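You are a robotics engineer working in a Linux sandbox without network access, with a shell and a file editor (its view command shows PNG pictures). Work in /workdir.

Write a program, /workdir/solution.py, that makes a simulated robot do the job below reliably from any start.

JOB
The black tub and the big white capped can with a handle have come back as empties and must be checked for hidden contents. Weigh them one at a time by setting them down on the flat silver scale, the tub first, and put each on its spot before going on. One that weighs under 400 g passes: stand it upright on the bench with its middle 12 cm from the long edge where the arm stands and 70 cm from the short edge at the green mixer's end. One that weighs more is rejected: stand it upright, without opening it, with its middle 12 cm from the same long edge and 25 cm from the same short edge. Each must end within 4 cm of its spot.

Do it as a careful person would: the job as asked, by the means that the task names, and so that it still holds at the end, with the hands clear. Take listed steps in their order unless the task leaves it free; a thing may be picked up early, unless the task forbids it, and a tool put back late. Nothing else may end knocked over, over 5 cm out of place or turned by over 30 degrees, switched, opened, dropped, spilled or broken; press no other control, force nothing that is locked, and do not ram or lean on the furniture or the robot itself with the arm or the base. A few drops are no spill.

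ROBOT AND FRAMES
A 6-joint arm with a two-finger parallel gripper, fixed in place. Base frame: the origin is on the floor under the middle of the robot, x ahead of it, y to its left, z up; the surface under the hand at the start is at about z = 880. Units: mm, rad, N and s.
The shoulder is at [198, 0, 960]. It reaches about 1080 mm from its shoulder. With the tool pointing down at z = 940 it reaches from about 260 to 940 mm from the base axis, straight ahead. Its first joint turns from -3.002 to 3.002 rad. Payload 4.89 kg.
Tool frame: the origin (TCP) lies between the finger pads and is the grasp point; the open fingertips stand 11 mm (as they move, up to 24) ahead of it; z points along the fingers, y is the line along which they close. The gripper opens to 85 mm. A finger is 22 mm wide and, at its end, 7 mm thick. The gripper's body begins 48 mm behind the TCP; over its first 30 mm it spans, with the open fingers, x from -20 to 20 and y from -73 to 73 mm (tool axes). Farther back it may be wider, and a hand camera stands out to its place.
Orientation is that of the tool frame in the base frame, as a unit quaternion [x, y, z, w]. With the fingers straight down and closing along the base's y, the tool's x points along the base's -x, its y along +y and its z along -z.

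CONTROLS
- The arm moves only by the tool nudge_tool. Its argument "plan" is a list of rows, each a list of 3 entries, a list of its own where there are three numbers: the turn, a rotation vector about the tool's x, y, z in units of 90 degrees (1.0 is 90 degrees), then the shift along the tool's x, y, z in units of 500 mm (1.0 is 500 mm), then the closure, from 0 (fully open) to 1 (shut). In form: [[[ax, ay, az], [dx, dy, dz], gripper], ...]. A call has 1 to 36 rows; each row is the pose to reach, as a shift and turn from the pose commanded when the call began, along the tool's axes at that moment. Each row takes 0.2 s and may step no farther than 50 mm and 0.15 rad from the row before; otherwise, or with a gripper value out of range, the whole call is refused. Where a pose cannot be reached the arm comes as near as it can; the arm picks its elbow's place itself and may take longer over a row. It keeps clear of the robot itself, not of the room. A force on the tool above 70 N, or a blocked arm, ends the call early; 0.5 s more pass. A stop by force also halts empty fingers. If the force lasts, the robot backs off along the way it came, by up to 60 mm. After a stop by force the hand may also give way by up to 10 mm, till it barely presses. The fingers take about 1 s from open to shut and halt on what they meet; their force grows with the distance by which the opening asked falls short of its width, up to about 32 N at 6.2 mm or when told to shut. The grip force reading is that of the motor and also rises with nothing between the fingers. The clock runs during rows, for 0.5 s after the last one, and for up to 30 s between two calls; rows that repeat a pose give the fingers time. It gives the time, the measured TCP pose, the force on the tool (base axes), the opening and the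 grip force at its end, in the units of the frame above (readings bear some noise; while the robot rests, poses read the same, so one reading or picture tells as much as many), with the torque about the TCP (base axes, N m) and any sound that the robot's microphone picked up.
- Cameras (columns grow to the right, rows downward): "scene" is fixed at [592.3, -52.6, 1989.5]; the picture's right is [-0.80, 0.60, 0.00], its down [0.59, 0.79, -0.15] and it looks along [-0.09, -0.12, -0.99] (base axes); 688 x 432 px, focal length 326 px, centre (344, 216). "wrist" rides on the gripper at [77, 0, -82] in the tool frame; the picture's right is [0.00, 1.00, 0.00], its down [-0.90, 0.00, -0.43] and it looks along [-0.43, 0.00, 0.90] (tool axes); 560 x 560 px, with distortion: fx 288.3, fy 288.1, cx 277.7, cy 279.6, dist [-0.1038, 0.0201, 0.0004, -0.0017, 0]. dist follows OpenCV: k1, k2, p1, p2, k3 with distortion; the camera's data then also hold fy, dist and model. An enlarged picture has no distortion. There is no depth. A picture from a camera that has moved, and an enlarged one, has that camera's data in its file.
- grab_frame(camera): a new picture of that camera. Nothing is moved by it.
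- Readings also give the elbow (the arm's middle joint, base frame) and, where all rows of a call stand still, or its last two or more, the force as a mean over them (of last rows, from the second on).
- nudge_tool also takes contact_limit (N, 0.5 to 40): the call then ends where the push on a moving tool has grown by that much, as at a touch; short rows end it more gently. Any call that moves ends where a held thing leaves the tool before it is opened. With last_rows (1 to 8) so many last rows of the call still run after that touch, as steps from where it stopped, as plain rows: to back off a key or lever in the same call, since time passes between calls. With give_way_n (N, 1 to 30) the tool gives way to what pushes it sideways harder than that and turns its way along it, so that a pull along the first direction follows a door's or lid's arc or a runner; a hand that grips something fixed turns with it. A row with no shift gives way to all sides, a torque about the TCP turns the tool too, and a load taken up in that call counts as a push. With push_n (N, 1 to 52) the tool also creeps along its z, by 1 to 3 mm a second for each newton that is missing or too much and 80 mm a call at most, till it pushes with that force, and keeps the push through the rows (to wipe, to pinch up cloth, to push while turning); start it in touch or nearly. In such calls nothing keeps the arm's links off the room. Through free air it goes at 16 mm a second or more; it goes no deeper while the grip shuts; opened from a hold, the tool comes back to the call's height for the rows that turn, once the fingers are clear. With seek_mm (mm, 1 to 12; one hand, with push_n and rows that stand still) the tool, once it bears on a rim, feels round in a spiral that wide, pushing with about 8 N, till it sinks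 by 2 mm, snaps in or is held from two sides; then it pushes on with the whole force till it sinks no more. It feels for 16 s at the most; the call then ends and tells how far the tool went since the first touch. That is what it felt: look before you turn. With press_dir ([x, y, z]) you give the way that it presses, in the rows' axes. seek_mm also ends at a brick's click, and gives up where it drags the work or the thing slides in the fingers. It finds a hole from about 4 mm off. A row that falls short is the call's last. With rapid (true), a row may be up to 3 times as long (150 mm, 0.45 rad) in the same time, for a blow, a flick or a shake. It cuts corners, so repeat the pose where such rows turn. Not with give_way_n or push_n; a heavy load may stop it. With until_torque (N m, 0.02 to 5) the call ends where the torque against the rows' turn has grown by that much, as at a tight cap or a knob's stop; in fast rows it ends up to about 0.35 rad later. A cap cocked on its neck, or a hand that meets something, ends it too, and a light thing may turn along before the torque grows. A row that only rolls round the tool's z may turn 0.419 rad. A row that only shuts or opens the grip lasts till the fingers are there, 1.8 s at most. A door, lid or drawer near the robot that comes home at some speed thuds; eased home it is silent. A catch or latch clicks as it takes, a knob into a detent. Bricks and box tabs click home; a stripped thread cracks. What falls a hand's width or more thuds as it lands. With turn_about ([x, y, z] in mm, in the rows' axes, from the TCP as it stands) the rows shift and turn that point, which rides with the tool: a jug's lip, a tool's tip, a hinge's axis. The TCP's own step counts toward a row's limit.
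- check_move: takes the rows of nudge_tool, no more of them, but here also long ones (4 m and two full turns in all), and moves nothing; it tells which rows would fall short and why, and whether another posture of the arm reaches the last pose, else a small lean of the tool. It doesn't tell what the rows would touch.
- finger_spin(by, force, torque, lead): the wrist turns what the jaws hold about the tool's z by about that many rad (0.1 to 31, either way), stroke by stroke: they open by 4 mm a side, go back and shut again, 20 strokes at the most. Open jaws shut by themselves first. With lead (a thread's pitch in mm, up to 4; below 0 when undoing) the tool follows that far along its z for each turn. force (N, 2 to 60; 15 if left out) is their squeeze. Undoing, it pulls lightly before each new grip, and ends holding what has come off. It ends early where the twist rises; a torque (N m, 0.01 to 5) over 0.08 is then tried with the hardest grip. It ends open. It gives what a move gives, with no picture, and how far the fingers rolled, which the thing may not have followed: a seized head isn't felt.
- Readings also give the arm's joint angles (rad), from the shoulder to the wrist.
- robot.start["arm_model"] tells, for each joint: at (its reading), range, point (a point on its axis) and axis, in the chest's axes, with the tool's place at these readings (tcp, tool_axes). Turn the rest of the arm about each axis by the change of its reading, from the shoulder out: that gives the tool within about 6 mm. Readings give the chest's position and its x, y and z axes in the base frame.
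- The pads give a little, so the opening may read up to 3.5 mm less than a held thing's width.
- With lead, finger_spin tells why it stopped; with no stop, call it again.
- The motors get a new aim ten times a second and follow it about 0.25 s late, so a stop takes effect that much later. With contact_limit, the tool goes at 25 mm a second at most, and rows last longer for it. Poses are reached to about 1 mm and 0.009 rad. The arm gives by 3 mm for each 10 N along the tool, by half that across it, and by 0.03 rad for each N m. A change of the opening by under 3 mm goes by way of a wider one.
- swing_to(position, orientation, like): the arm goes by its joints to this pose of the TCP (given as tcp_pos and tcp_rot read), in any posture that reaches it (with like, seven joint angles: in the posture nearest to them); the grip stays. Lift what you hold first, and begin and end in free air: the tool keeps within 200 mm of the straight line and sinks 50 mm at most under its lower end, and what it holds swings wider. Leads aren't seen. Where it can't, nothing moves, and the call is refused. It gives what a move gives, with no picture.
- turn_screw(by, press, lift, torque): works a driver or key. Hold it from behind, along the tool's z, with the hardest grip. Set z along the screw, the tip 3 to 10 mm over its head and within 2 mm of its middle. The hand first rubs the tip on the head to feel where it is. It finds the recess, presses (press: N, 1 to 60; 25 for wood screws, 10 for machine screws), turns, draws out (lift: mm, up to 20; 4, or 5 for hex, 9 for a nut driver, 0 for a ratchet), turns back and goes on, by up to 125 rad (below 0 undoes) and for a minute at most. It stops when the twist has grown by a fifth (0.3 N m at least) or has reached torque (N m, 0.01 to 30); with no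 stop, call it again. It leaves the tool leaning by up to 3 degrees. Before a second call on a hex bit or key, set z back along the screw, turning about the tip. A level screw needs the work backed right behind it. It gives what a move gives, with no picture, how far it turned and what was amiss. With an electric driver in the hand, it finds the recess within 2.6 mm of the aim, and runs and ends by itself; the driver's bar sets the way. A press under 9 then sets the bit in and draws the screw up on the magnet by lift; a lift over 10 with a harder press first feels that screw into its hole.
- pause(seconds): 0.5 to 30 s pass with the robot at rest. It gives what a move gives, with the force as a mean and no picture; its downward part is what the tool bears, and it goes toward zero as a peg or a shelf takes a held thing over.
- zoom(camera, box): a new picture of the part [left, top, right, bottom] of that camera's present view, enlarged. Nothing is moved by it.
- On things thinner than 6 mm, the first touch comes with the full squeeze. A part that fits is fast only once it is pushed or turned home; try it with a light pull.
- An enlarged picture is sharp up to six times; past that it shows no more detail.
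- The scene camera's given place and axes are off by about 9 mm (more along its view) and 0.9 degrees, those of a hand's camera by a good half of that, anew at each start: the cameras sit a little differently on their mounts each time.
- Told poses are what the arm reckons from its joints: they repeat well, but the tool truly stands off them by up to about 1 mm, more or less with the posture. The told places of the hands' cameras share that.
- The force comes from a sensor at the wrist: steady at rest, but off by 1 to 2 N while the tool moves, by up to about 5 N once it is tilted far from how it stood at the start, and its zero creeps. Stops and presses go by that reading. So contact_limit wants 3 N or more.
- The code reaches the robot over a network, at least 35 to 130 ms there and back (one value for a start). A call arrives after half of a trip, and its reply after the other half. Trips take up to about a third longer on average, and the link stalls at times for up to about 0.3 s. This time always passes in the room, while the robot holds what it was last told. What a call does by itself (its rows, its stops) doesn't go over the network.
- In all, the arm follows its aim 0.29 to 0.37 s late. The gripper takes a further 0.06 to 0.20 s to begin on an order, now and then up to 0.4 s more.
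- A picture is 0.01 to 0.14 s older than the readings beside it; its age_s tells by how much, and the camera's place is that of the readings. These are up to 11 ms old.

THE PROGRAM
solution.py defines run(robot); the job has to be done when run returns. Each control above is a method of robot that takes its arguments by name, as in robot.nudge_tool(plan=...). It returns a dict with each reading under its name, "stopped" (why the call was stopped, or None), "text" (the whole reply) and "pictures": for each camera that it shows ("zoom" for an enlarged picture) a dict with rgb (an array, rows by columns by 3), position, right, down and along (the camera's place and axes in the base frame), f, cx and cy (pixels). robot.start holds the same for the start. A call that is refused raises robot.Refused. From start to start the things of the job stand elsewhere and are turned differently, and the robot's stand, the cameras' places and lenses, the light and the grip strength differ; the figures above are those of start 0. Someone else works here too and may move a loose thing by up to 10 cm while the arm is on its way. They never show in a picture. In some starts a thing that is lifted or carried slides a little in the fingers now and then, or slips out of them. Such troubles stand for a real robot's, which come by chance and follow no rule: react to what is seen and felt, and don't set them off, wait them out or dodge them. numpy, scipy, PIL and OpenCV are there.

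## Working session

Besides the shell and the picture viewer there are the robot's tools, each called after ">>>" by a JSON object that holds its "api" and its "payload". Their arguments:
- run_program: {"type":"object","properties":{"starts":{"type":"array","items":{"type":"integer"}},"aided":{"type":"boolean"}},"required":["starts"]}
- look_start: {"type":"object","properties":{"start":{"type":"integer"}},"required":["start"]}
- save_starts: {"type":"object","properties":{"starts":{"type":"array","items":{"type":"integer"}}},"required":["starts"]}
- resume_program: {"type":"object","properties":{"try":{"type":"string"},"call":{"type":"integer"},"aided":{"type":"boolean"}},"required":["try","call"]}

Start 0 reads:
t: 0.0
tcp_pos: [192.7, -433.1, 1265.3]
tcp_rot: [0.0, 1.0, 0.0, 0.0]
ft_force: [0.0, 0.0, 0.0]
wrist_torque: [0.0, 0.0, 0.0]
finger_gap: 85.1
finger_force: 0.0
joint angles: [-1.574, -0.093, 0.0, 1.34, 1.248, 1.571, -1.574]
elbow: [67.0, 39.0, 1382.9]
chest position: [0.1, -0.0, 960.1]
chest axes: [[1.0, 0.0, 0.0], [0.0, 1.0, 0.0], [0.0, 0.0, 1.0]]
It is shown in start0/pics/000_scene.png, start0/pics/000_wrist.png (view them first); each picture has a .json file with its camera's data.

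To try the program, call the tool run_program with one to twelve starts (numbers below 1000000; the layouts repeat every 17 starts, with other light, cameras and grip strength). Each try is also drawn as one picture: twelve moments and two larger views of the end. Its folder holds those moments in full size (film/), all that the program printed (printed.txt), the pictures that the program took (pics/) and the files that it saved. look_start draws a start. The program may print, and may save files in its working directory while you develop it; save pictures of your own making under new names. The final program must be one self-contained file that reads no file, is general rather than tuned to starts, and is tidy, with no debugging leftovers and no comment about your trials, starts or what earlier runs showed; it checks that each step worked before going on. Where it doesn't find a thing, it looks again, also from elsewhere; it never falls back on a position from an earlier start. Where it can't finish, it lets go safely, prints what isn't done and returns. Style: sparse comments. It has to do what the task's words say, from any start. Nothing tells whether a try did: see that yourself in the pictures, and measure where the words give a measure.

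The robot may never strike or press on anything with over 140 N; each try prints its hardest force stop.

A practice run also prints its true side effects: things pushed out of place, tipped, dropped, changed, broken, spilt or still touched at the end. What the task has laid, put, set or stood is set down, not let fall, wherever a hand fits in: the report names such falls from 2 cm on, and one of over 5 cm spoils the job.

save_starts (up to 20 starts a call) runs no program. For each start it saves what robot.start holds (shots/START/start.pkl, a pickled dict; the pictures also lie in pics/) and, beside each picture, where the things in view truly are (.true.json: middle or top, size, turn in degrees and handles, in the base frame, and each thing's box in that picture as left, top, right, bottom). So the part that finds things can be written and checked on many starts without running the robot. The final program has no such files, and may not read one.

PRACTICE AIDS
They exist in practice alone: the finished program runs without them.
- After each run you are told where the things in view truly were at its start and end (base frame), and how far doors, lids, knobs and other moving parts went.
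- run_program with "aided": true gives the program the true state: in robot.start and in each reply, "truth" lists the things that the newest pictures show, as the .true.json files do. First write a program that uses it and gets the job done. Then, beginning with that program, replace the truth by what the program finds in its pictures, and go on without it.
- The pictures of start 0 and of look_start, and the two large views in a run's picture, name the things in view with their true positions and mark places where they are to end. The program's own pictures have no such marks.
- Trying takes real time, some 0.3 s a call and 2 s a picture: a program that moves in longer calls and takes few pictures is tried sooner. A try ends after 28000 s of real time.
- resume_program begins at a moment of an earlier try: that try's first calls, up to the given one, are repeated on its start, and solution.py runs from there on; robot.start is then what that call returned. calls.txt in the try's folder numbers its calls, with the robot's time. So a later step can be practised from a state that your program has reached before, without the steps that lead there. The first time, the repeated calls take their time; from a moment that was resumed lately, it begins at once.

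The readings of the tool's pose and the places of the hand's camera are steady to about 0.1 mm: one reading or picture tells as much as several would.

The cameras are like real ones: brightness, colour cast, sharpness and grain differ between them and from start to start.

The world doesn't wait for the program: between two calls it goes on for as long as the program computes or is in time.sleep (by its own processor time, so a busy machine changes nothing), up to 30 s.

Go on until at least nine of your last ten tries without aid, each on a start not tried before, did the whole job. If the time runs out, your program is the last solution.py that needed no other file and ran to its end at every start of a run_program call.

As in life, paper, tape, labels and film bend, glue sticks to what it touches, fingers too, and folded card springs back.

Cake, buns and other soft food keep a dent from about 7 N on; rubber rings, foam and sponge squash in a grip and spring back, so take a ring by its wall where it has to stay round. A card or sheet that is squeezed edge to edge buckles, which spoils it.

```bash
cd /workdir; ls -laR . | head -50; cat start0/pics/*.json; nproc; free -g; python3 -c "import cv2, scipy, numpy; print(cv2.__version__, scipy.__version__, numpy.__version__)"; pip list 2>/dev/null
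```

```text
.:
total 16
drwxr-xr-x  4 agent agent 4096 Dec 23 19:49 .
drwxr-xr-x 22 root  root  4096 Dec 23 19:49 ..
drwxr-xr-x  2 agent agent 4096 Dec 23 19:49 pics
drwxr-xr-x  3 agent agent 4096 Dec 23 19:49 start0

./pics:
total 8
drwxr-xr-x 2 agent agent 4096 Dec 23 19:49 .
drwxr-xr-x 4 agent agent 4096 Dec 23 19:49 ..

./start0:
total 12
drwxr-xr-x 3 agent agent 4096 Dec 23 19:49 .
drwxr-xr-x 4 agent agent 4096 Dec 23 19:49 ..
drwxr-xr-x 2 agent agent 4096 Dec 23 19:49 pics

./start0/pics:
total 928
drwxr-xr-x 2 agent agent   4096 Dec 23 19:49 .
drwxr-xr-x 3 agent agent   4096 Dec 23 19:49 ..
-rw-r--r-- 1 agent agent    193 Jan  1  1970 000_scene.json
-rw-r--r-- 1 agent agent 449113 Jan  1  1970 000_scene.png
-rw-r--r-- 1 agent agent    274 Jan  1  1970 000_wrist.json
-rw-r--r-- 1 agent agent 482404 Jan  1  1970 000_wrist.png
{"position": [592.3, -52.6, 1989.5], "right": [-0.803, 0.596, 0.0], "down": [0.5894, 0.7939, -0.1494], "along": [-0.089, -0.1199, -0.9888], "f": 326.0, "cx": 344.0, "cy": 216.0, "age_s": 0.123}{"position": [115.0, -433.0, 1347.2], "right": [-0.0015, 1.0, -0.0006], "down": [0.9025, 0.0016, 0.4305], "along": [0.4305, 0.0002, -0.9025], "f": 288.3, "cx": 277.7, "cy": 279.6, "fy": 288.1, "dist": [-0.1038, 0.0201, 0.0004, -0.0017, 0], "model": "radial", "age_s": 0.042}2
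               total        used        free      shared  buff/cache   available
Mem:               3           0           3           0           0           3
Swap:              0           0           0
4.12.0 1.16.1 2.3.5
```

View /workdir/start0/pics/000_scene.png

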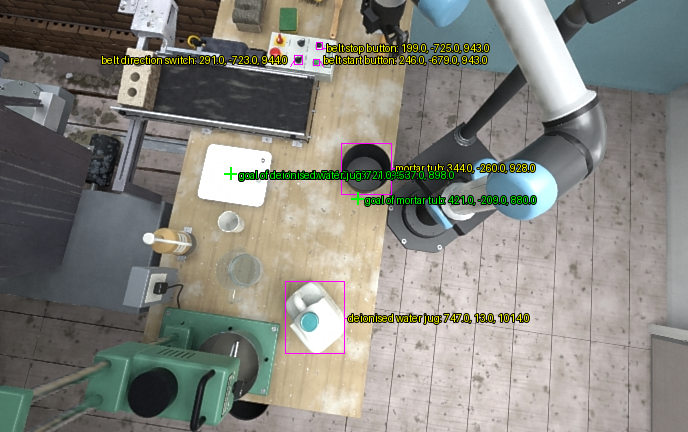

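View /workdir/start0/pics/000_wrist.png

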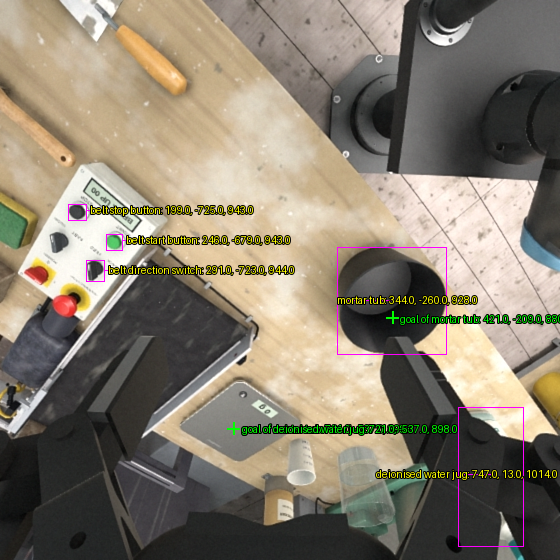

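>>> {"api": "save_starts", "payload": {"starts": [0,1,2,3,4,5,6,7,8,9,10,11,12,13,14,15,16]}}

```text
shots/0: start.pkl, pics/000_scene.true.json, pics/000_wrist.true.json
shots/1: start.pkl, pics/000_scene.true.json, pics/000_wrist.true.json
shots/2: start.pkl, pics/000_scene.true.json, pics/000_wrist.true.json
shots/3: start.pkl, pics/000_scene.true.json, pics/000_wrist.true.json
shots/4: start.pkl, pics/000_scene.true.json, pics/000_wrist.true.json
shots/5: start.pkl, pics/000_scene.true.json, pics/000_wrist.true.json
shots/6: start.pkl, pics/000_scene.true.json, pics/000_wrist.true.json
shots/7: start.pkl, pics/000_scene.true.json, pics/000_wrist.true.json
shots/8: start.pkl, pics/000_scene.true.json, pics/000_wrist.true.json
shots/9: start.pkl, pics/000_scene.true.json, pics/000_wrist.true.json
shots/10: start.pkl, pics/000_scene.true.json, pics/000_wrist.true.json
shots/11: start.pkl, pics/000_scene.true.json, pics/000_wrist.true.json
shots/12: start.pkl, pics/000_scene.true.json, pics/000_wrist.true.json
shots/13: start.pkl, pics/000_scene.true.json, pics/000_wrist.true.json
shots/14: start.pkl, pics/000_scene.true.json, pics/000_wrist.true.json
shots/15: start.pkl, pics/000_scene.true.json, pics/000_wrist.true.json
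shots/16: start.pkl, pics/000_scene.true.json, pics/000_wrist.true.json
```

```bash
cd /workdir; ls -R shots/0; cat shots/0/pics/000_scene.true.json; echo; cat shots/0/pics/000_wrist.true.json; python3 -c "
import pickle
s=pickle.load(open('shots/0/start.pkl','rb'))
for k,v in s.items():
    if k=='pictures':
        for c,p in v.items():
            print(c,{a:(b if a!='rgb' else b.shape) for a,b in p.items()})
    else: print(k,v)
"
```

```text
shots/0:
pics
start.pkl

shots/0/pics:
000_scene.json
000_scene.png
000_scene.true.json
000_wrist.json
000_wrist.png
000_wrist.true.json
{"time_s": 0.0, "things": [{"name": "mortar tub", "centre": [344.0, -260.0, 928.0], "size": [164.0, 160.0, 95.0], "yaw": -94.0, "tilt": 0, "foot_top_z": [880.0, 975.0], "box": [341, 143, 391, 194]}, {"name": "kitchen scale pan", "top": [721.0, -537.0, 898.0], "size": [176.0, 150.0], "yaw": -135.0}, {"name": "bench front strip", "top": [336.0, -308.0, 880.0], "size": [1600.0, 240.0], "yaw": -135.0}, {"name": "deionised water jug", "centre": [747.0, 13.0, 1014.0], "size": [170.0, 118.0, 268.0], "yaw": -87.0, "tilt": 0, "foot_top_z": [880.0, 1148.0], "handles": [[750.0, -57.0, 1051.0]], "box": [285, 281, 344, 353]}, {"name": "belt start button", "centre": [246.0, -679.0, 943.0], "handles": [[246.0, -679.0, 948.0]], "moves": "slides", "axis": [0.0, 0.0, -1.0], "now": -0.0, "shut_open": [0.0, 4.0], "box": [313, 59, 319, 65]}, {"name": "belt stop button", "centre": [199.0, -725.0, 943.0], "handles": [[199.0, -725.0, 948.0]], "moves": "slides", "axis": [0.0, 0.0, -1.0], "now": -0.0, "shut_open": [0.0, 4.0], "box": [316, 42, 322, 49]}, {"name": "belt direction switch", "centre": [291.0, -723.0, 944.0], "handles": [[291.0, -723.0, 949.0]], "moves": "turns", "axis": [0.0, 0.0, -1.0], "pivot": [291.0, -723.0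, 935.0], "now": -35.0, "shut_open": [-35.0, 35.0], "box": [294, 55, 302, 64]}]}
{"time_s": 0.0, "things": [{"name": "mortar tub", "centre": [344.0, -260.0, 928.0], "size": [164.0, 160.0, 95.0], "yaw": -94.0, "tilt": 0, "foot_top_z": [880.0, 975.0], "box": [337, 247, 446, 354]}, {"name": "kitchen scale pan", "top": [721.0, -537.0, 898.0], "size": [176.0, 150.0], "yaw": -135.0}, {"name": "bench front strip", "top": [336.0, -308.0, 880.0], "size": [1600.0, 240.0], "yaw": -135.0}, {"name": "deionised water jug", "centre": [747.0, 13.0, 1014.0], "size": [170.0, 118.0, 268.0], "yaw": -87.0, "tilt": 0, "foot_top_z": [880.0, 1148.0], "handles": [[750.0, -57.0, 1051.0]], "box": [458, 407, 523, 546]}, {"name": "belt start button", "centre": [246.0, -679.0, 943.0], "handles": [[246.0, -679.0, 948.0]], "moves": "slides", "axis": [0.0, 0.0, -1.0], "now": -0.0, "shut_open": [0.0, 4.0], "box": [106, 234, 122, 250]}, {"name": "belt stop button", "centre": [199.0, -725.0, 943.0], "handles": [[199.0, -725.0, 948.0]], "moves": "slides", "axis": [0.0, 0.0, -1.0], "now": -0.0, "shut_open": [0.0, 4.0], "box": [68, 204, 86, 220]}, {"name": "belt direction switch", "centre": [291.0, -723.0, 944.0], "handles": [[291.0, -723.0, 949.0]], "moves": "turns", "axis": [0.0, 0.0, -1.0], "pivot": [291.0, -723.0, 935.0], "now": -35.0, "shut_open": [-35.0, 35.0], "box": [86, 260, 104, 281]}]}stopped None
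text t: 0.0
tcp_pos: [192.7, -433.1, 1265.3]
tcp_rot: [0.0, 1.0, 0.0, 0.0]
ft_force: [0.0, 0.0, 0.0]
wrist_torque: [0.0, 0.0, 0.0]
finger_gap: 85.1
finger_force: 0.0
joint angles: [-1.574, -0.093, 0.0, 1.34, 1.248, 1.571, -1.574]
elbow: [67.0, 39.0, 1382.9]
chest position: [0.1, -0.0, 960.1]
chest axes: [[1.0, 0.0, 0.0], [0.0, 1.0, 0.0], [0.0, 0.0, 1.0]]
t 0.0
tcp_pos [192.7, -433.1, 1265.3]
tcp_rot [0.0, 1.0, 0.0, 0.0]
ft_force [0.0, 0.0, 0.0]
wrist_torque [0.0, 0.0, 0.0]
finger_gap 85.1
finger_force 0.0
joint angles [-1.574, -0.093, 0.0, 1.34, 1.248, 1.571, -1.574]
elbow [67.0, 39.0, 1382.9]
chest position [0.1, -0.0, 960.1]
chest axes [[1.0, 0.0, 0.0], [0.0, 1.0, 0.0], [0.0, 0.0, 1.0]]
scene {'position': array([ 592.3,  -52.6, 1989.5]), 'right': array([-0.803,  0.596,  0.   ]), 'down': array([ 0.5894,  0.7939, -0.1494]), 'along': array([-0.089 , -0.1199, -0.9888]), 'f': 326.0, 'cx': 344.0, 'cy': 216.0, 'age_s': 0.123, 'rgb': (432, 688, 3)}
wrist {'position': array([ 115. , -433. , 1347.2]), 'right': array([-1.5e-03,  1.0e+00, -6.0e-04]), 'down': array([0.9025, 0.0016, 0.4305]), 'along': array([ 4.305e-01,  2.000e-04, -9.025e-01]), 'f': 288.3, 'cx': 277.7, 'cy': 279.6, 'fy': 288.1, 'dist': array([-0.1038,  0.0201,  0.0004, -0.0017,  0.    ]), 'model': 'radial', 'age_s': 0.042, 'rgb': (560, 560, 3)}
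arm_model {'at': [-1.57359, -0.0918, 0.0, 1.34024, 1.24791, 1.5708, -1.57429], 'range': [[-2.96706, 2.96706], [-1.65806, 1.95477], [0.0, 0.0], [0.03491, 2.86234], [-1.15192, 4.76475], [-2.96706, 2.96706], [-3.05433, 3.05433]], 'point': [[60.0, 0.0, 0.0], [198.0, -0.4, 0.0], [198.0, -0.4, 0.0], [67.1, 38.9, 423.2], [66.0, -332.9, 547.4], [193.0, -333.3, 547.4], [192.8, -433.2, 447.3]], 'axis': [[0.0, 0.0, 1.0], [1.0, -0.0029, 0.0], [0.0, 0.0, 0.0], [1.0, -0.0029, 0.0], [-1.0, 0.0029, 0.0], [0.0029, 1.0, 0.0005], [-0.0001, 0.0005, -1.0]], 'slides': [False, False, False, False, False, False, False], 'tcp': [192.7, -433.1, 305.3], 'tool_axes': [[-1.0, -0.0007, 0.0001], [-0.0007, 1.0, 0.0005], [-0.0001, 0.0005, -1.0]]}
```

```bash
cd /workdir; python3 -c "
import pickle, json, numpy as np, cv2
ims=[];ws=[]
for i in range(17):
    s=pickle.load(open(f'shots/{i}/start.pkl','rb'))
    t=json.load(open(f'shots/{i}/pics/000_scene.true.json'))
    sc=s['pictures']['scene']
    print(i,s['tcp_pos'],s['tcp_rot'],s['joint angles'],s['chest position'],sc['position'],sc['along'],sc['f'],sc['rgb'].shape, s['pictures']['wrist']['f'])
    for th in t['things']:
        if 'belt' in th['name']: continue
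        print('    ',{k:v for k,v in th.items() if k not in('box',)})
    im=sc['rgb'][:,:,::-1].copy(); cv2.putText(im,str(i),(5,25),0,1,(0,0,255),2); ims.append(im)
    im=s['pictures']['wrist']['rgb'][:,:,::-1].copy(); cv2.putText(im,str(i),(5,25),0,1,(0,0,255),2); ws.append(im)
ims.append(ims[0]*0);ws.append(ws[0]*0)
for k in range(3):
    a=ims[6*k:6*k+6]
    cv2.imwrite(f'pics/sc{k}.png',np.vstack([np.hstack(a[0:2]),np.hstack(a[2:4]),np.hstack(a[4:6])]))
    a=ws[6*k:6*k+6]
    cv2.imwrite(f'pics/wr{k}.png',np.vstack([np.hstack(a[0:3]),np.hstack(a[3:6])]))
"
```

```text
0 [192.7, -433.1, 1265.3] [0.0, 1.0, 0.0, 0.0] [-1.574, -0.093, 0.0, 1.34, 1.248, 1.571, -1.574] [0.1, -0.0, 960.1] [ 592.3  -52.6 1989.5] [-0.089  -0.1199 -0.9888] 326.0 (432, 688, 3) 288.3
     {'name': 'mortar tub', 'centre': [344.0, -260.0, 928.0], 'size': [164.0, 160.0, 95.0], 'yaw': -94.0, 'tilt': 0, 'foot_top_z': [880.0, 975.0]}
     {'name': 'kitchen scale pan', 'top': [721.0, -537.0, 898.0], 'size': [176.0, 150.0], 'yaw': -135.0}
     {'name': 'bench front strip', 'top': [336.0, -308.0, 880.0], 'size': [1600.0, 240.0], 'yaw': -135.0}
     {'name': 'deionised water jug', 'centre': [747.0, 13.0, 1014.0], 'size': [170.0, 118.0, 268.0], 'yaw': -87.0, 'tilt': 0, 'foot_top_z': [880.0, 1148.0], 'handles': [[750.0, -57.0, 1051.0]]}
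1 [549.8, -109.9, 1206.1] [0.0, 1.0, 0.0, 0.0] [-0.492, -0.007, 0.0, 1.417, 1.41, 1.571, -0.492] [0.1, -0.0, 960.0] [ 939.3 -313.9 2303.9] [-0.4263  0.1102 -0.8978] 593.5 (432, 688, 3) 288.3
     {'name': 'mortar tub', 'centre': [135.0, -477.0, 928.0], 'size': [164.0, 160.0, 95.0], 'yaw': -152.0, 'tilt': 0, 'foot_top_z': [880.0, 975.0]}
     {'name': 'kitchen scale pan', 'top': [569.0, -496.0, 898.0], 'size': [176.0, 150.0], 'yaw': -135.0}
     {'name': 'bench front strip', 'top': [265.0, -308.0, 880.0], 'size': [1600.0, 240.0], 'yaw': -135.0}
     {'name': 'deionised water jug', 'centre': [625.0, 2.0, 1014.0], 'size': [170.0, 118.0, 268.0], 'yaw': 19.0, 'tilt': 0, 'foot_top_z': [880.0, 1148.0], 'handles': [[691.0, 24.0, 1051.0]]}
     {'name': 'lid', 'centre': [625.0, 2.0, 1140.0], 'size': [48.0, 48.0, 22.0], 'yaw': 19.0, 'tilt': 0, 'foot_top_z': [1129.0, 1151.0]}
     {'name': 'measuring jug', 'centre': [715.0, -175.0, 952.0], 'size': [173.0, 120.0, 145.0], 'yaw': 45.0, 'tilt': 0, 'foot_top_z': [880.0, 1025.0], 'handles': [[772.0, -119.0, 960.0]]}
     {'name': 'dosing cup', 'centre': [652.0, -338.0, 923.0], 'size': [66.0, 64.0, 85.0], 'yaw': -135.0, 'tilt': 0, 'foot_top_z': [880.0, 965.0]}
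     {'name': 'mixer switch', 'centre': [902.0, 31.0, 1157.0], 'handles': [[899.0, 35.0, 1157.0]], 'moves': 'turns', 'axis': [0.71, -0.71, 0.0], 'pivot': [909.0, 25.0, 1157.0], 'now': -60.0, 'shut_open': [-60.0, 60.0]}
2 [167.1, -440.4, 1233.7] [0.0, 1.0, -0.001, 0.0] [-1.632, -0.113, 0.0, 1.443, 1.332, 1.571, -1.634] [-0.0, 0.0, 960.0] [ 558.4 -271.3 2050.6] [-0.212   0.0864 -0.9734] 542.1 (432, 688, 3) 288.3
     {'name': 'mortar tub', 'centre': [124.0, -545.0, 928.0], 'size': [164.0, 160.0, 95.0], 'yaw': 33.0, 'tilt': 0, 'foot_top_z': [880.0, 975.0]}
     {'name': 'kitchen scale pan', 'top': [533.0, -490.0, 898.0], 'size': [176.0, 150.0], 'yaw': -135.0}
     {'name': 'bench front strip', 'top': [230.0, -343.0, 880.0], 'size': [1600.0, 240.0], 'yaw': -135.0}
     {'name': 'deionised water jug', 'centre': [573.0, -39.0, 1014.0], 'size': [170.0, 118.0, 268.0], 'yaw': 27.0, 'tilt': 0, 'foot_top_z': [880.0, 1148.0], 'handles': [[635.0, -8.0, 1051.0]]}
     {'name': 'kitchen scale tare button', 'centre': [413.0, -462.0, 899.0], 'handles': [[413.0, -462.0, 901.0]], 'moves': 'slides', 'axis': [0.0, 0.0, -1.0], 'now': -0.0, 'shut_open': [0.0, 2.0]}
3 [263.4, -394.6, 1252.6] [0.0, 1.0, 0.0, 0.0] [-1.401, -0.124, 0.0, 1.401, 1.278, 1.571, -1.401] [-0.2, 0.1, 959.9] [ 728.6 -365.1 2015.4] [-0.2428  0.1566 -0.9574] 514.7 (432, 688, 3) 288.3
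     {'name': 'mortar tub', 'centre': [200.0, -484.0, 928.0], 'size': [164.0, 160.0, 95.0], 'yaw': 131.0, 'tilt': 0, 'foot_top_z': [880.0, 975.0]}
     {'name': 'kitchen scale pan', 'top': [598.0, -537.0, 898.0], 'size': [176.0, 150.0], 'yaw': -135.0}
     {'name': 'bench front strip', 'top': [301.0, -343.0, 880.0], 'size': [1600.0, 240.0], 'yaw': -135.0}
     {'name': 'deionised water jug', 'centre': [593.0, -170.0, 1014.0], 'size': [170.0, 118.0, 268.0], 'yaw': -133.0, 'tilt': 0, 'foot_top_z': [880.0, 1148.0], 'handles': [[546.0, -221.0, 1051.0]]}
     {'name': 'lid', 'centre': [593.0, -170.0, 1140.0], 'size': [48.0, 48.0, 22.0], 'yaw': -133.0, 'tilt': 0, 'foot_top_z': [1129.0, 1151.0]}
     {'name': 'kitchen scale tare button', 'centre': [478.0, -509.0, 899.0], 'handles': [[478.0, -509.0, 901.0]], 'moves': 'slides', 'axis': [0.0, 0.0, -1.0], 'now': -0.0, 'shut_open': [0.0, 2.0]}
4 [250.0, -403.1, 1196.0] [0.0, 1.0, -0.001, 0.0] [-1.436, -0.148, 0.0, 1.573, 1.424, 1.571, -1.436] [0.0, 0.1, 960.2] [ 565.6 -325.  2004.6] [-0.1435  0.1648 -0.9758] 341.9 (432, 688, 3) 288.3
     {'name': 'mortar tub', 'centre': [358.0, -348.0, 928.0], 'size': [164.0, 160.0, 95.0], 'yaw': 119.0, 'tilt': 0, 'foot_top_z': [880.0, 975.0]}
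     {'name': 'kitchen scale pan', 'top': [680.0, -496.0, 898.0], 'size': [176.0, 150.0], 'yaw': -135.0}
     {'name': 'bench front strip', 'top': [301.0, -272.0, 880.0], 'size': [1600.0, 240.0], 'yaw': -135.0}
     {'name': 'deionised water jug', 'centre': [539.0, 13.0, 1014.0], 'size': [170.0, 118.0, 268.0], 'yaw': -158.0, 'tilt': 0, 'foot_top_z': [880.0, 1148.0], 'handles': [[474.0, -13.0, 1051.0]]}
     {'name': 'emergency stop', 'centre': [311.0, -744.0, 961.0], 'handles': [[311.0, -744.0, 964.0]], 'moves': 'slides', 'axis': [0.0, 0.0, -1.0], 'now': 0.0, 'shut_open': [0.0, 7.0]}
     {'name': 'kitchen scale tare button', 'centre': [560.0, -468.0, 899.0], 'handles': [[560.0, -468.0, 901.0]], 'moves': 'slides', 'axis': [0.0, 0.0, -1.0], 'now': -0.0, 'shut_open': [0.0, 2.0]}
5 [373.1, -418.3, 1190.6] [0.0, 1.0, 0.0, 0.0] [-1.189, 0.037, 0.0, 1.412, 1.449, 1.571, -1.189] [0.1, 0.2, 960.2] [ 469.  -346.2 2054.2] [-0.1623  0.1875 -0.9688] 285.0 (432, 688, 3) 288.3
     {'name': 'mortar tub', 'centre': [167.0, -409.0, 928.0], 'size': [164.0, 160.0, 95.0], 'yaw': -178.0, 'tilt': 0, 'foot_top_z': [880.0, 975.0]}
     {'name': 'kitchen scale pan', 'top': [610.0, -568.0, 898.0], 'size': [176.0, 150.0], 'yaw': -135.0}
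     {'name': 'bench front strip', 'top': [230.0, -343.0, 880.0], 'size': [1600.0, 240.0], 'yaw': -135.0}
     {'name': 'deionised water jug', 'centre': [624.0, 25.0, 1014.0], 'size': [170.0, 118.0, 268.0], 'yaw': 29.0, 'tilt': 0, 'foot_top_z': [880.0, 1148.0], 'handles': [[684.0, 59.0, 1051.0]]}
     {'name': 'kitchen scale tare button', 'centre': [490.0, -539.0, 899.0], 'handles': [[490.0, -539.0, 901.0]], 'moves': 'slides', 'axis': [0.0, 0.0, -1.0], 'now': -0.0, 'shut_open': [0.0, 2.0]}
     {'name': 'kitchen scale', 'centre': [598.0, -555.0, 889.0], 'size': [200.0, 230.0, 18.0], 'yaw': -135.0, 'tilt': 0, 'foot_top_z': [880.0, 898.0]}
     {'name': 'dosing cup', 'centre': [693.0, -410.0, 923.0], 'size': [66.0, 64.0, 85.0], 'yaw': -135.0, 'tilt': 0, 'foot_top_z': [880.0, 965.0]}
6 [263.1, -416.1, 1219.4] [-0.001, 1.0, 0.0, 0.001] [-1.412, -0.098, 0.0, 1.466, 1.37, 1.569, -1.412] [-0.1, 0.1, 960.0] [ 621.3 -143.  1964.5] [-0.1282 -0.0707 -0.9892] 402.0 (432, 688, 3) 288.3
     {'name': 'mortar tub', 'centre': [346.0, -408.0, 928.0], 'size': [164.0, 160.0, 95.0], 'yaw': 154.0, 'tilt': 0, 'foot_top_z': [880.0, 975.0]}
     {'name': 'kitchen scale pan', 'top': [629.0, -515.0, 898.0], 'size': [176.0, 150.0], 'yaw': -135.0}
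     {'name': 'bench front strip', 'top': [336.0, -378.0, 880.0], 'size': [1600.0, 240.0], 'yaw': -135.0}
     {'name': 'deionised water jug', 'centre': [622.0, -42.0, 1014.0], 'size': [170.0, 118.0, 268.0], 'yaw': 3.0, 'tilt': 0, 'foot_top_z': [880.0, 1148.0], 'handles': [[691.0, -38.0, 1051.0]]}
     {'name': 'kitchen scale tare button', 'centre': [509.0, -487.0, 899.0], 'handles': [[509.0, -487.0, 901.0]], 'moves': 'slides', 'axis': [0.0, 0.0, -1.0], 'now': -0.0, 'shut_open': [0.0, 2.0]}
7 [467.4, -81.0, 1237.2] [0.0, 1.0, 0.0, 0.001] [-0.525, -0.202, 0.0, 1.51, 1.307, 1.569, -0.525] [0.2, 0.0, 959.9] [ 607.  -261.1 1995.2] [-0.2268  0.0763 -0.9709] 564.8 (432, 688, 3) 288.3
     {'name': 'mortar tub', 'centre': [242.0, -519.0, 928.0], 'size': [164.0, 160.0, 95.0], 'yaw': 162.0, 'tilt': 0, 'foot_top_z': [880.0, 975.0]}
     {'name': 'kitchen scale pan', 'top': [573.0, -460.0, 898.0], 'size': [176.0, 150.0], 'yaw': -135.0}
     {'name': 'bench front strip', 'top': [301.0, -343.0, 880.0], 'size': [1600.0, 240.0], 'yaw': -135.0}
     {'name': 'deionised water jug', 'centre': [537.0, 5.0, 1014.0], 'size': [170.0, 118.0, 268.0], 'yaw': -134.0, 'tilt': 0, 'foot_top_z': [880.0, 1148.0], 'handles': [[489.0, -45.0, 1051.0]]}
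     {'name': 'lid', 'centre': [537.0, 5.0, 1140.0], 'size': [48.0, 48.0, 22.0], 'yaw': -134.0, 'tilt': 0, 'foot_top_z': [1129.0, 1151.0]}
     {'name': 'measuring jug', 'centre': [719.0, -140.0, 952.0], 'size': [173.0, 120.0, 145.0], 'yaw': 45.0, 'tilt': 0, 'foot_top_z': [880.0, 1025.0], 'handles': [[776.0, -83.0, 960.0]]}
     {'name': 'dosing cup', 'centre': [655.0, -302.0, 923.0], 'size': [66.0, 64.0, 85.0], 'yaw': -135.0, 'tilt': 0, 'foot_top_z': [880.0, 965.0]}
8 [416.9, -225.7, 1277.0] [0.0, 1.0, 0.0, -0.001] [-0.887, -0.155, 0.0, 1.363, 1.206, 1.571, -0.887] [0.0, -0.2, 960.1] [ 308.9 -349.6 2025.2] [ 0.1606  0.1077 -0.9811] 335.1 (432, 688, 3) 288.3
     {'name': 'mortar tub', 'centre': [189.0, -440.0, 928.0], 'size': [164.0, 160.0, 95.0], 'yaw': 131.0, 'tilt': 0, 'foot_top_z': [880.0, 975.0]}
     {'name': 'kitchen scale pan', 'top': [598.0, -538.0, 898.0], 'size': [176.0, 150.0], 'yaw': -135.0}
     {'name': 'bench front strip', 'top': [301.0, -343.0, 880.0], 'size': [1600.0, 240.0], 'yaw': -135.0}
     {'name': 'deionised water jug', 'centre': [612.0, 18.0, 1014.0], 'size': [170.0, 118.0, 268.0], 'yaw': 96.0, 'tilt': 0, 'foot_top_z': [880.0, 1148.0], 'handles': [[604.0, 87.0, 1051.0]]}
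     {'name': 'lid', 'centre': [612.0, 18.0, 1140.0], 'size': [48.0, 48.0, 22.0], 'yaw': 96.0, 'tilt': 0, 'foot_top_z': [1129.0, 1151.0]}
9 [230.0, -415.6, 1233.1] [0.0, 1.0, 0.0, 0.0] [-1.485, -0.124, 0.0, 1.454, 1.332, 1.571, -1.485] [-0.1, 0.0, 960.1] [ 469.7 -647.2 1998.5] [-0.1378  0.3811 -0.9142] 357.0 (432, 688, 3) 288.3
     {'name': 'mortar tub', 'centre': [147.0, -488.0, 928.0], 'size': [164.0, 160.0, 95.0], 'yaw': -36.0, 'tilt': 0, 'foot_top_z': [880.0, 975.0]}
     {'name': 'kitchen scale pan', 'top': [634.0, -521.0, 898.0], 'size': [176.0, 150.0], 'yaw': -135.0}
     {'name': 'bench front strip', 'top': [265.0, -308.0, 880.0], 'size': [1600.0, 240.0], 'yaw': -135.0}
     {'name': 'deionised water jug', 'centre': [495.0, -4.0, 1014.0], 'size': [170.0, 118.0, 268.0], 'yaw': 142.0, 'tilt': 0, 'foot_top_z': [880.0, 1148.0], 'handles': [[440.0, 38.0, 1051.0]]}
     {'name': 'kitchen scale tare button', 'centre': [515.0, -493.0, 899.0], 'handles': [[515.0, -493.0, 901.0]], 'moves': 'slides', 'axis': [0.0, 0.0, -1.0], 'now': -0.0, 'shut_open': [0.0, 2.0]}
10 [455.0, -327.5, 1190.6] [0.0, 1.0, 0.0, 0.0] [-0.956, 0.014, 0.0, 1.435, 1.449, 1.571, -0.956] [0.1, 0.1, 960.0] [ 744.3 -297.1 2024. ] [-0.3514  0.1299 -0.9272] 492.1 (432, 688, 3) 288.3
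     {'name': 'mortar tub', 'centre': [118.0, -470.0, 928.0], 'size': [164.0, 160.0, 95.0], 'yaw': -38.0, 'tilt': 0, 'foot_top_z': [880.0, 975.0]}
     {'name': 'kitchen scale pan', 'top': [592.0, -479.0, 898.0], 'size': [176.0, 150.0], 'yaw': -135.0}
     {'name': 'bench front strip', 'top': [301.0, -343.0, 880.0], 'size': [1600.0, 240.0], 'yaw': -135.0}
     {'name': 'deionised water jug', 'centre': [663.0, -13.0, 1014.0], 'size': [170.0, 118.0, 268.0], 'yaw': 63.0, 'tilt': 0, 'foot_top_z': [880.0, 1148.0], 'handles': [[694.0, 49.0, 1051.0]]}
     {'name': 'kitchen scale tare button', 'centre': [472.0, -450.0, 899.0], 'handles': [[472.0, -450.0, 901.0]], 'moves': 'slides', 'axis': [0.0, 0.0, -1.0], 'now': -0.0, 'shut_open': [0.0, 2.0]}
     {'name': 'dosing cup', 'centre': [675.0, -321.0, 923.0], 'size': [66.0, 64.0, 85.0], 'yaw': -135.0, 'tilt': 0, 'foot_top_z': [880.0, 965.0]}
     {'name': 'kitchen scale', 'centre': [579.0, -466.0, 889.0], 'size': [200.0, 230.0, 18.0], 'yaw': -135.0, 'tilt': 0, 'foot_top_z': [880.0, 898.0]}
     {'name': 'lid', 'centre': [663.0, -13.0, 1140.0], 'size': [48.0, 48.0, 22.0], 'yaw': 63.0, 'tilt': 0, 'foot_top_z': [1129.0, 1151.0]}
     {'name': 'measuring jug', 'centre': [738.0, -159.0, 952.0], 'size': [173.0, 120.0, 145.0], 'yaw': 45.0, 'tilt': 0, 'foot_top_z': [880.0, 1025.0], 'handles': [[795.0, -102.0, 960.0]]}
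11 [143.1, -541.8, 1158.8] [0.0, 1.0, 0.001, 0.0] [-1.665, 0.096, 0.0, 1.429, 1.524, 1.571, -1.665] [0.1, 0.0, 960.0] [ 609.6 -266.2 2074.1] [-0.2212  0.061  -0.9733] 587.6 (432, 688, 3) 288.3
     {'name': 'mortar tub', 'centre': [87.0, -558.0, 928.0], 'size': [164.0, 160.0, 95.0], 'yaw': 146.0, 'tilt': 0, 'foot_top_z': [880.0, 975.0]}
     {'name': 'kitchen scale pan', 'top': [560.0, -575.0, 898.0], 'size': [176.0, 150.0], 'yaw': -135.0}
     {'name': 'bench front strip', 'top': [265.0, -378.0, 880.0], 'size': [1600.0, 240.0], 'yaw': -135.0}
     {'name': 'deionised water jug', 'centre': [610.0, -62.0, 1014.0], 'size': [170.0, 118.0, 268.0], 'yaw': -109.0, 'tilt': 0, 'foot_top_z': [880.0, 1148.0], 'handles': [[586.0, -128.0, 1051.0]]}
     {'name': 'gauging trowel', 'centre': [-123.0, -732.0, 908.0], 'size': [280.0, 72.0, 53.0], 'yaw': -135.0, 'tilt': 11, 'foot_top_z': [854.0, 962.0], 'handles': [[-59.0, -668.0, 901.0]]}
     {'name': 'emergency stop', 'centre': [276.0, -850.0, 961.0], 'handles': [[276.0, -850.0, 964.0]], 'moves': 'slides', 'axis': [0.0, 0.0, -1.0], 'now': 0.0, 'shut_open': [0.0, 7.0]}
     {'name': 'kitchen scale tare button', 'centre': [440.0, -547.0, 899.0], 'handles': [[440.0, -547.0, 901.0]], 'moves': 'slides', 'axis': [0.0, 0.0, -1.0], 'now': -0.0, 'shut_open': [0.0, 2.0]}
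     {'name': 'feed power switch', 'centre': [229.0, -897.0, 944.0], 'handles': [[229.0, -897.0, 949.0]], 'moves': 'turns', 'axis': [0.0, 0.0, -1.0], 'pivot': [229.0, -897.0, 935.0], 'now': 90.0, 'shut_open': [0.0, 90.0]}
12 [182.9, -499.4, 1252.5] [0.0, 1.0, 0.0, 0.0] [-1.593, 0.047, 0.0, 1.239, 1.286, 1.571, -1.593] [0.1, 0.1, 960.2] [ 769.6  -77.6 1891.8] [-0.3996 -0.0829 -0.9129] 439.9 (432, 688, 3) 288.3
     {'name': 'mortar tub', 'centre': [285.0, -390.0, 928.0], 'size': [164.0, 160.0, 95.0], 'yaw': -35.0, 'tilt': 0, 'foot_top_z': [880.0, 975.0]}
     {'name': 'kitchen scale pan', 'top': [570.0, -457.0, 898.0], 'size': [176.0, 150.0], 'yaw': -135.0}
     {'name': 'bench front strip', 'top': [301.0, -343.0, 880.0], 'size': [1600.0, 240.0], 'yaw': -135.0}
     {'name': 'deionised water jug', 'centre': [511.0, -44.0, 1014.0], 'size': [170.0, 118.0, 268.0], 'yaw': -135.0, 'tilt': 0, 'foot_top_z': [880.0, 1148.0], 'handles': [[462.0, -94.0, 1051.0]]}
     {'name': 'gauging trowel', 'centre': [-88.0, -696.0, 908.0], 'size': [280.0, 72.0, 53.0], 'yaw': -135.0, 'tilt': 11, 'foot_top_z': [854.0, 962.0], 'handles': [[-24.0, -632.0, 901.0]]}
     {'name': 'emergency stop', 'centre': [311.0, -815.0, 961.0], 'handles': [[311.0, -815.0, 964.0]], 'moves': 'slides', 'axis': [0.0, 0.0, -1.0], 'now': 0.0, 'shut_open': [0.0, 7.0]}
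     {'name': 'kitchen scale tare button', 'centre': [450.0, -428.0, 899.0], 'handles': [[450.0, -428.0, 901.0]], 'moves': 'slides', 'axis': [0.0, 0.0, -1.0], 'now': -0.0, 'shut_open': [0.0, 2.0]}
13 [529.6, -99.1, 1222.2] [0.001, 1.0, -0.001, 0.0] [-0.49, -0.054, 0.0, 1.419, 1.365, 1.573, -0.489] [0.0, 0.1, 960.1] [ 612.  -450.8 1963.6] [-0.1063  0.1839 -0.9772] 466.3 (432, 688, 3) 288.3
     {'name': 'mortar tub', 'centre': [291.0, -404.0, 928.0], 'size': [164.0, 160.0, 95.0], 'yaw': -153.0, 'tilt': 0, 'foot_top_z': [880.0, 975.0]}
     {'name': 'kitchen scale pan', 'top': [620.0, -516.0, 898.0], 'size': [176.0, 150.0], 'yaw': -135.0}
     {'name': 'bench front strip', 'top': [265.0, -378.0, 880.0], 'size': [1600.0, 240.0], 'yaw': -135.0}
     {'name': 'deionised water jug', 'centre': [588.0, -93.0, 1014.0], 'size': [170.0, 118.0, 268.0], 'yaw': -29.0, 'tilt': 0, 'foot_top_z': [880.0, 1148.0], 'handles': [[648.0, -126.0, 1051.0]]}
     {'name': 'lid', 'centre': [588.0, -93.0, 1140.0], 'size': [48.0, 48.0, 22.0], 'yaw': -29.0, 'tilt': 0, 'foot_top_z': [1129.0, 1151.0]}
     {'name': 'measuring jug', 'centre': [766.0, -196.0, 952.0], 'size': [173.0, 120.0, 145.0], 'yaw': 45.0, 'tilt': 0, 'foot_top_z': [880.0, 1025.0], 'handles': [[822.0, -139.0, 960.0]]}
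     {'name': 'mixer switch', 'centre': [902.0, -39.0, 1157.0], 'handles': [[899.0, -36.0, 1157.0]], 'moves': 'turns', 'axis': [0.71, -0.71, 0.0], 'pivot': [909.0, -46.0, 1157.0], 'now': -60.0, 'shut_open': [-60.0, 60.0]}
     {'name': 'dosing cup', 'centre': [702.0, -358.0, 923.0], 'size': [66.0, 64.0, 85.0], 'yaw': -135.0, 'tilt': 0, 'foot_top_z': [880.0, 965.0]}
14 [462.7, -271.6, 1240.2] [0.0, 1.0, 0.0, 0.001] [-0.873, -0.031, 0.0, 1.351, 1.321, 1.571, -0.874] [0.1, -0.1, 960.0] [ 568.8 -577.5 2309.9] [-0.0965  0.2599 -0.9608] 497.7 (432, 688, 3) 288.3
     {'name': 'mortar tub', 'centre': [317.0, -393.0, 928.0], 'size': [164.0, 160.0, 95.0], 'yaw': 131.0, 'tilt': 0, 'foot_top_z': [880.0, 975.0]}
     {'name': 'kitchen scale pan', 'top': [595.0, -541.0, 898.0], 'size': [176.0, 150.0], 'yaw': -135.0}
     {'name': 'bench front strip', 'top': [301.0, -343.0, 880.0], 'size': [1600.0, 240.0], 'yaw': -135.0}
     {'name': 'deionised water jug', 'centre': [566.0, -38.0, 1014.0], 'size': [170.0, 118.0, 268.0], 'yaw': 92.0, 'tilt': 0, 'foot_top_z': [880.0, 1148.0], 'handles': [[563.0, 31.0, 1051.0]]}
     {'name': 'lid', 'centre': [566.0, -38.0, 1140.0], 'size': [48.0, 48.0, 22.0], 'yaw': 92.0, 'tilt': 0, 'foot_top_z': [1129.0, 1151.0]}
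     {'name': 'dosing cup', 'centre': [677.0, -383.0, 923.0], 'size': [66.0, 64.0, 85.0], 'yaw': -135.0, 'tilt': 0, 'foot_top_z': [880.0, 965.0]}
     {'name': 'measuring jug', 'centre': [741.0, -221.0, 952.0], 'size': [173.0, 120.0, 145.0], 'yaw': 45.0, 'tilt': 0, 'foot_top_z': [880.0, 1025.0], 'handles': [[798.0, -164.0, 960.0]]}
     {'name': 'kitchen scale tare button', 'centre': [475.0, -513.0, 899.0], 'handles': [[475.0, -513.0, 901.0]], 'moves': 'slides', 'axis': [0.0, 0.0, -1.0], 'now': -0.0, 'shut_open': [0.0, 2.0]}
     {'name': 'kitchen scale', 'centre': [582.0, -528.0, 889.0], 'size': [200.0, 230.0, 18.0], 'yaw': -135.0, 'tilt': 0, 'foot_top_z': [880.0, 898.0]}
15 [431.9, 102.1, 1281.6] [0.001, 1.0, 0.0, 0.001] [-0.087, -0.239, 0.0, 1.415, 1.178, 1.571, -0.086] [0.2, 0.0, 960.1] [ 913.  -138.1 2335.7] [-0.4117 -0.0274 -0.9109] 593.5 (432, 688, 3) 288.3
     {'name': 'mortar tub', 'centre': [178.0, -443.0, 928.0], 'size': [164.0, 160.0, 95.0], 'yaw': 52.0, 'tilt': 0, 'foot_top_z': [880.0, 975.0]}
     {'name': 'kitchen scale pan', 'top': [646.0, -532.0, 898.0], 'size': [176.0, 150.0], 'yaw': -135.0}
     {'name': 'bench front strip', 'top': [265.0, -308.0, 880.0], 'size': [1600.0, 240.0], 'yaw': -135.0}
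     {'name': 'deionised water jug', 'centre': [513.0, -78.0, 1014.0], 'size': [170.0, 118.0, 268.0], 'yaw': -102.0, 'tilt': 0, 'foot_top_z': [880.0, 1148.0], 'handles': [[499.0, -146.0, 1051.0]]}
     {'name': 'lid', 'centre': [513.0, -78.0, 1140.0], 'size': [48.0, 48.0, 22.0], 'yaw': -102.0, 'tilt': 0, 'foot_top_z': [1129.0, 1151.0]}
16 [120.7, -458.0, 1223.0] [0.001, 1.0, 0.001, 0.0] [-1.733, -0.096, 0.0, 1.456, 1.358, 1.571, -1.731] [-0.0, 0.0, 960.0] [ 251.6 -575.1 1980.5] [ 0.3316  0.285  -0.8993] 452.7 (432, 688, 3) 288.3
     {'name': 'mortar tub', 'centre': [390.0, -456.0, 928.0], 'size': [164.0, 160.0, 95.0], 'yaw': 22.0, 'tilt': 0, 'foot_top_z': [880.0, 975.0]}
     {'name': 'kitchen scale pan', 'top': [730.0, -617.0, 898.0], 'size': [176.0, 150.0], 'yaw': -135.0}
     {'name': 'bench front strip', 'top': [336.0, -378.0, 880.0], 'size': [1600.0, 240.0], 'yaw': -135.0}
     {'name': 'deionised water jug', 'centre': [597.0, -139.0, 1014.0], 'size': [170.0, 118.0, 268.0], 'yaw': 32.0, 'tilt': 0, 'foot_top_z': [880.0, 1148.0], 'handles': [[655.0, -101.0, 1051.0]]}
     {'name': 'gauging trowel', 'centre': [-53.0, -732.0, 908.0], 'size': [280.0, 72.0, 53.0], 'yaw': -135.0, 'tilt': 11, 'foot_top_z': [854.0, 962.0], 'handles': [[11.0, -668.0, 901.0]]}
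```

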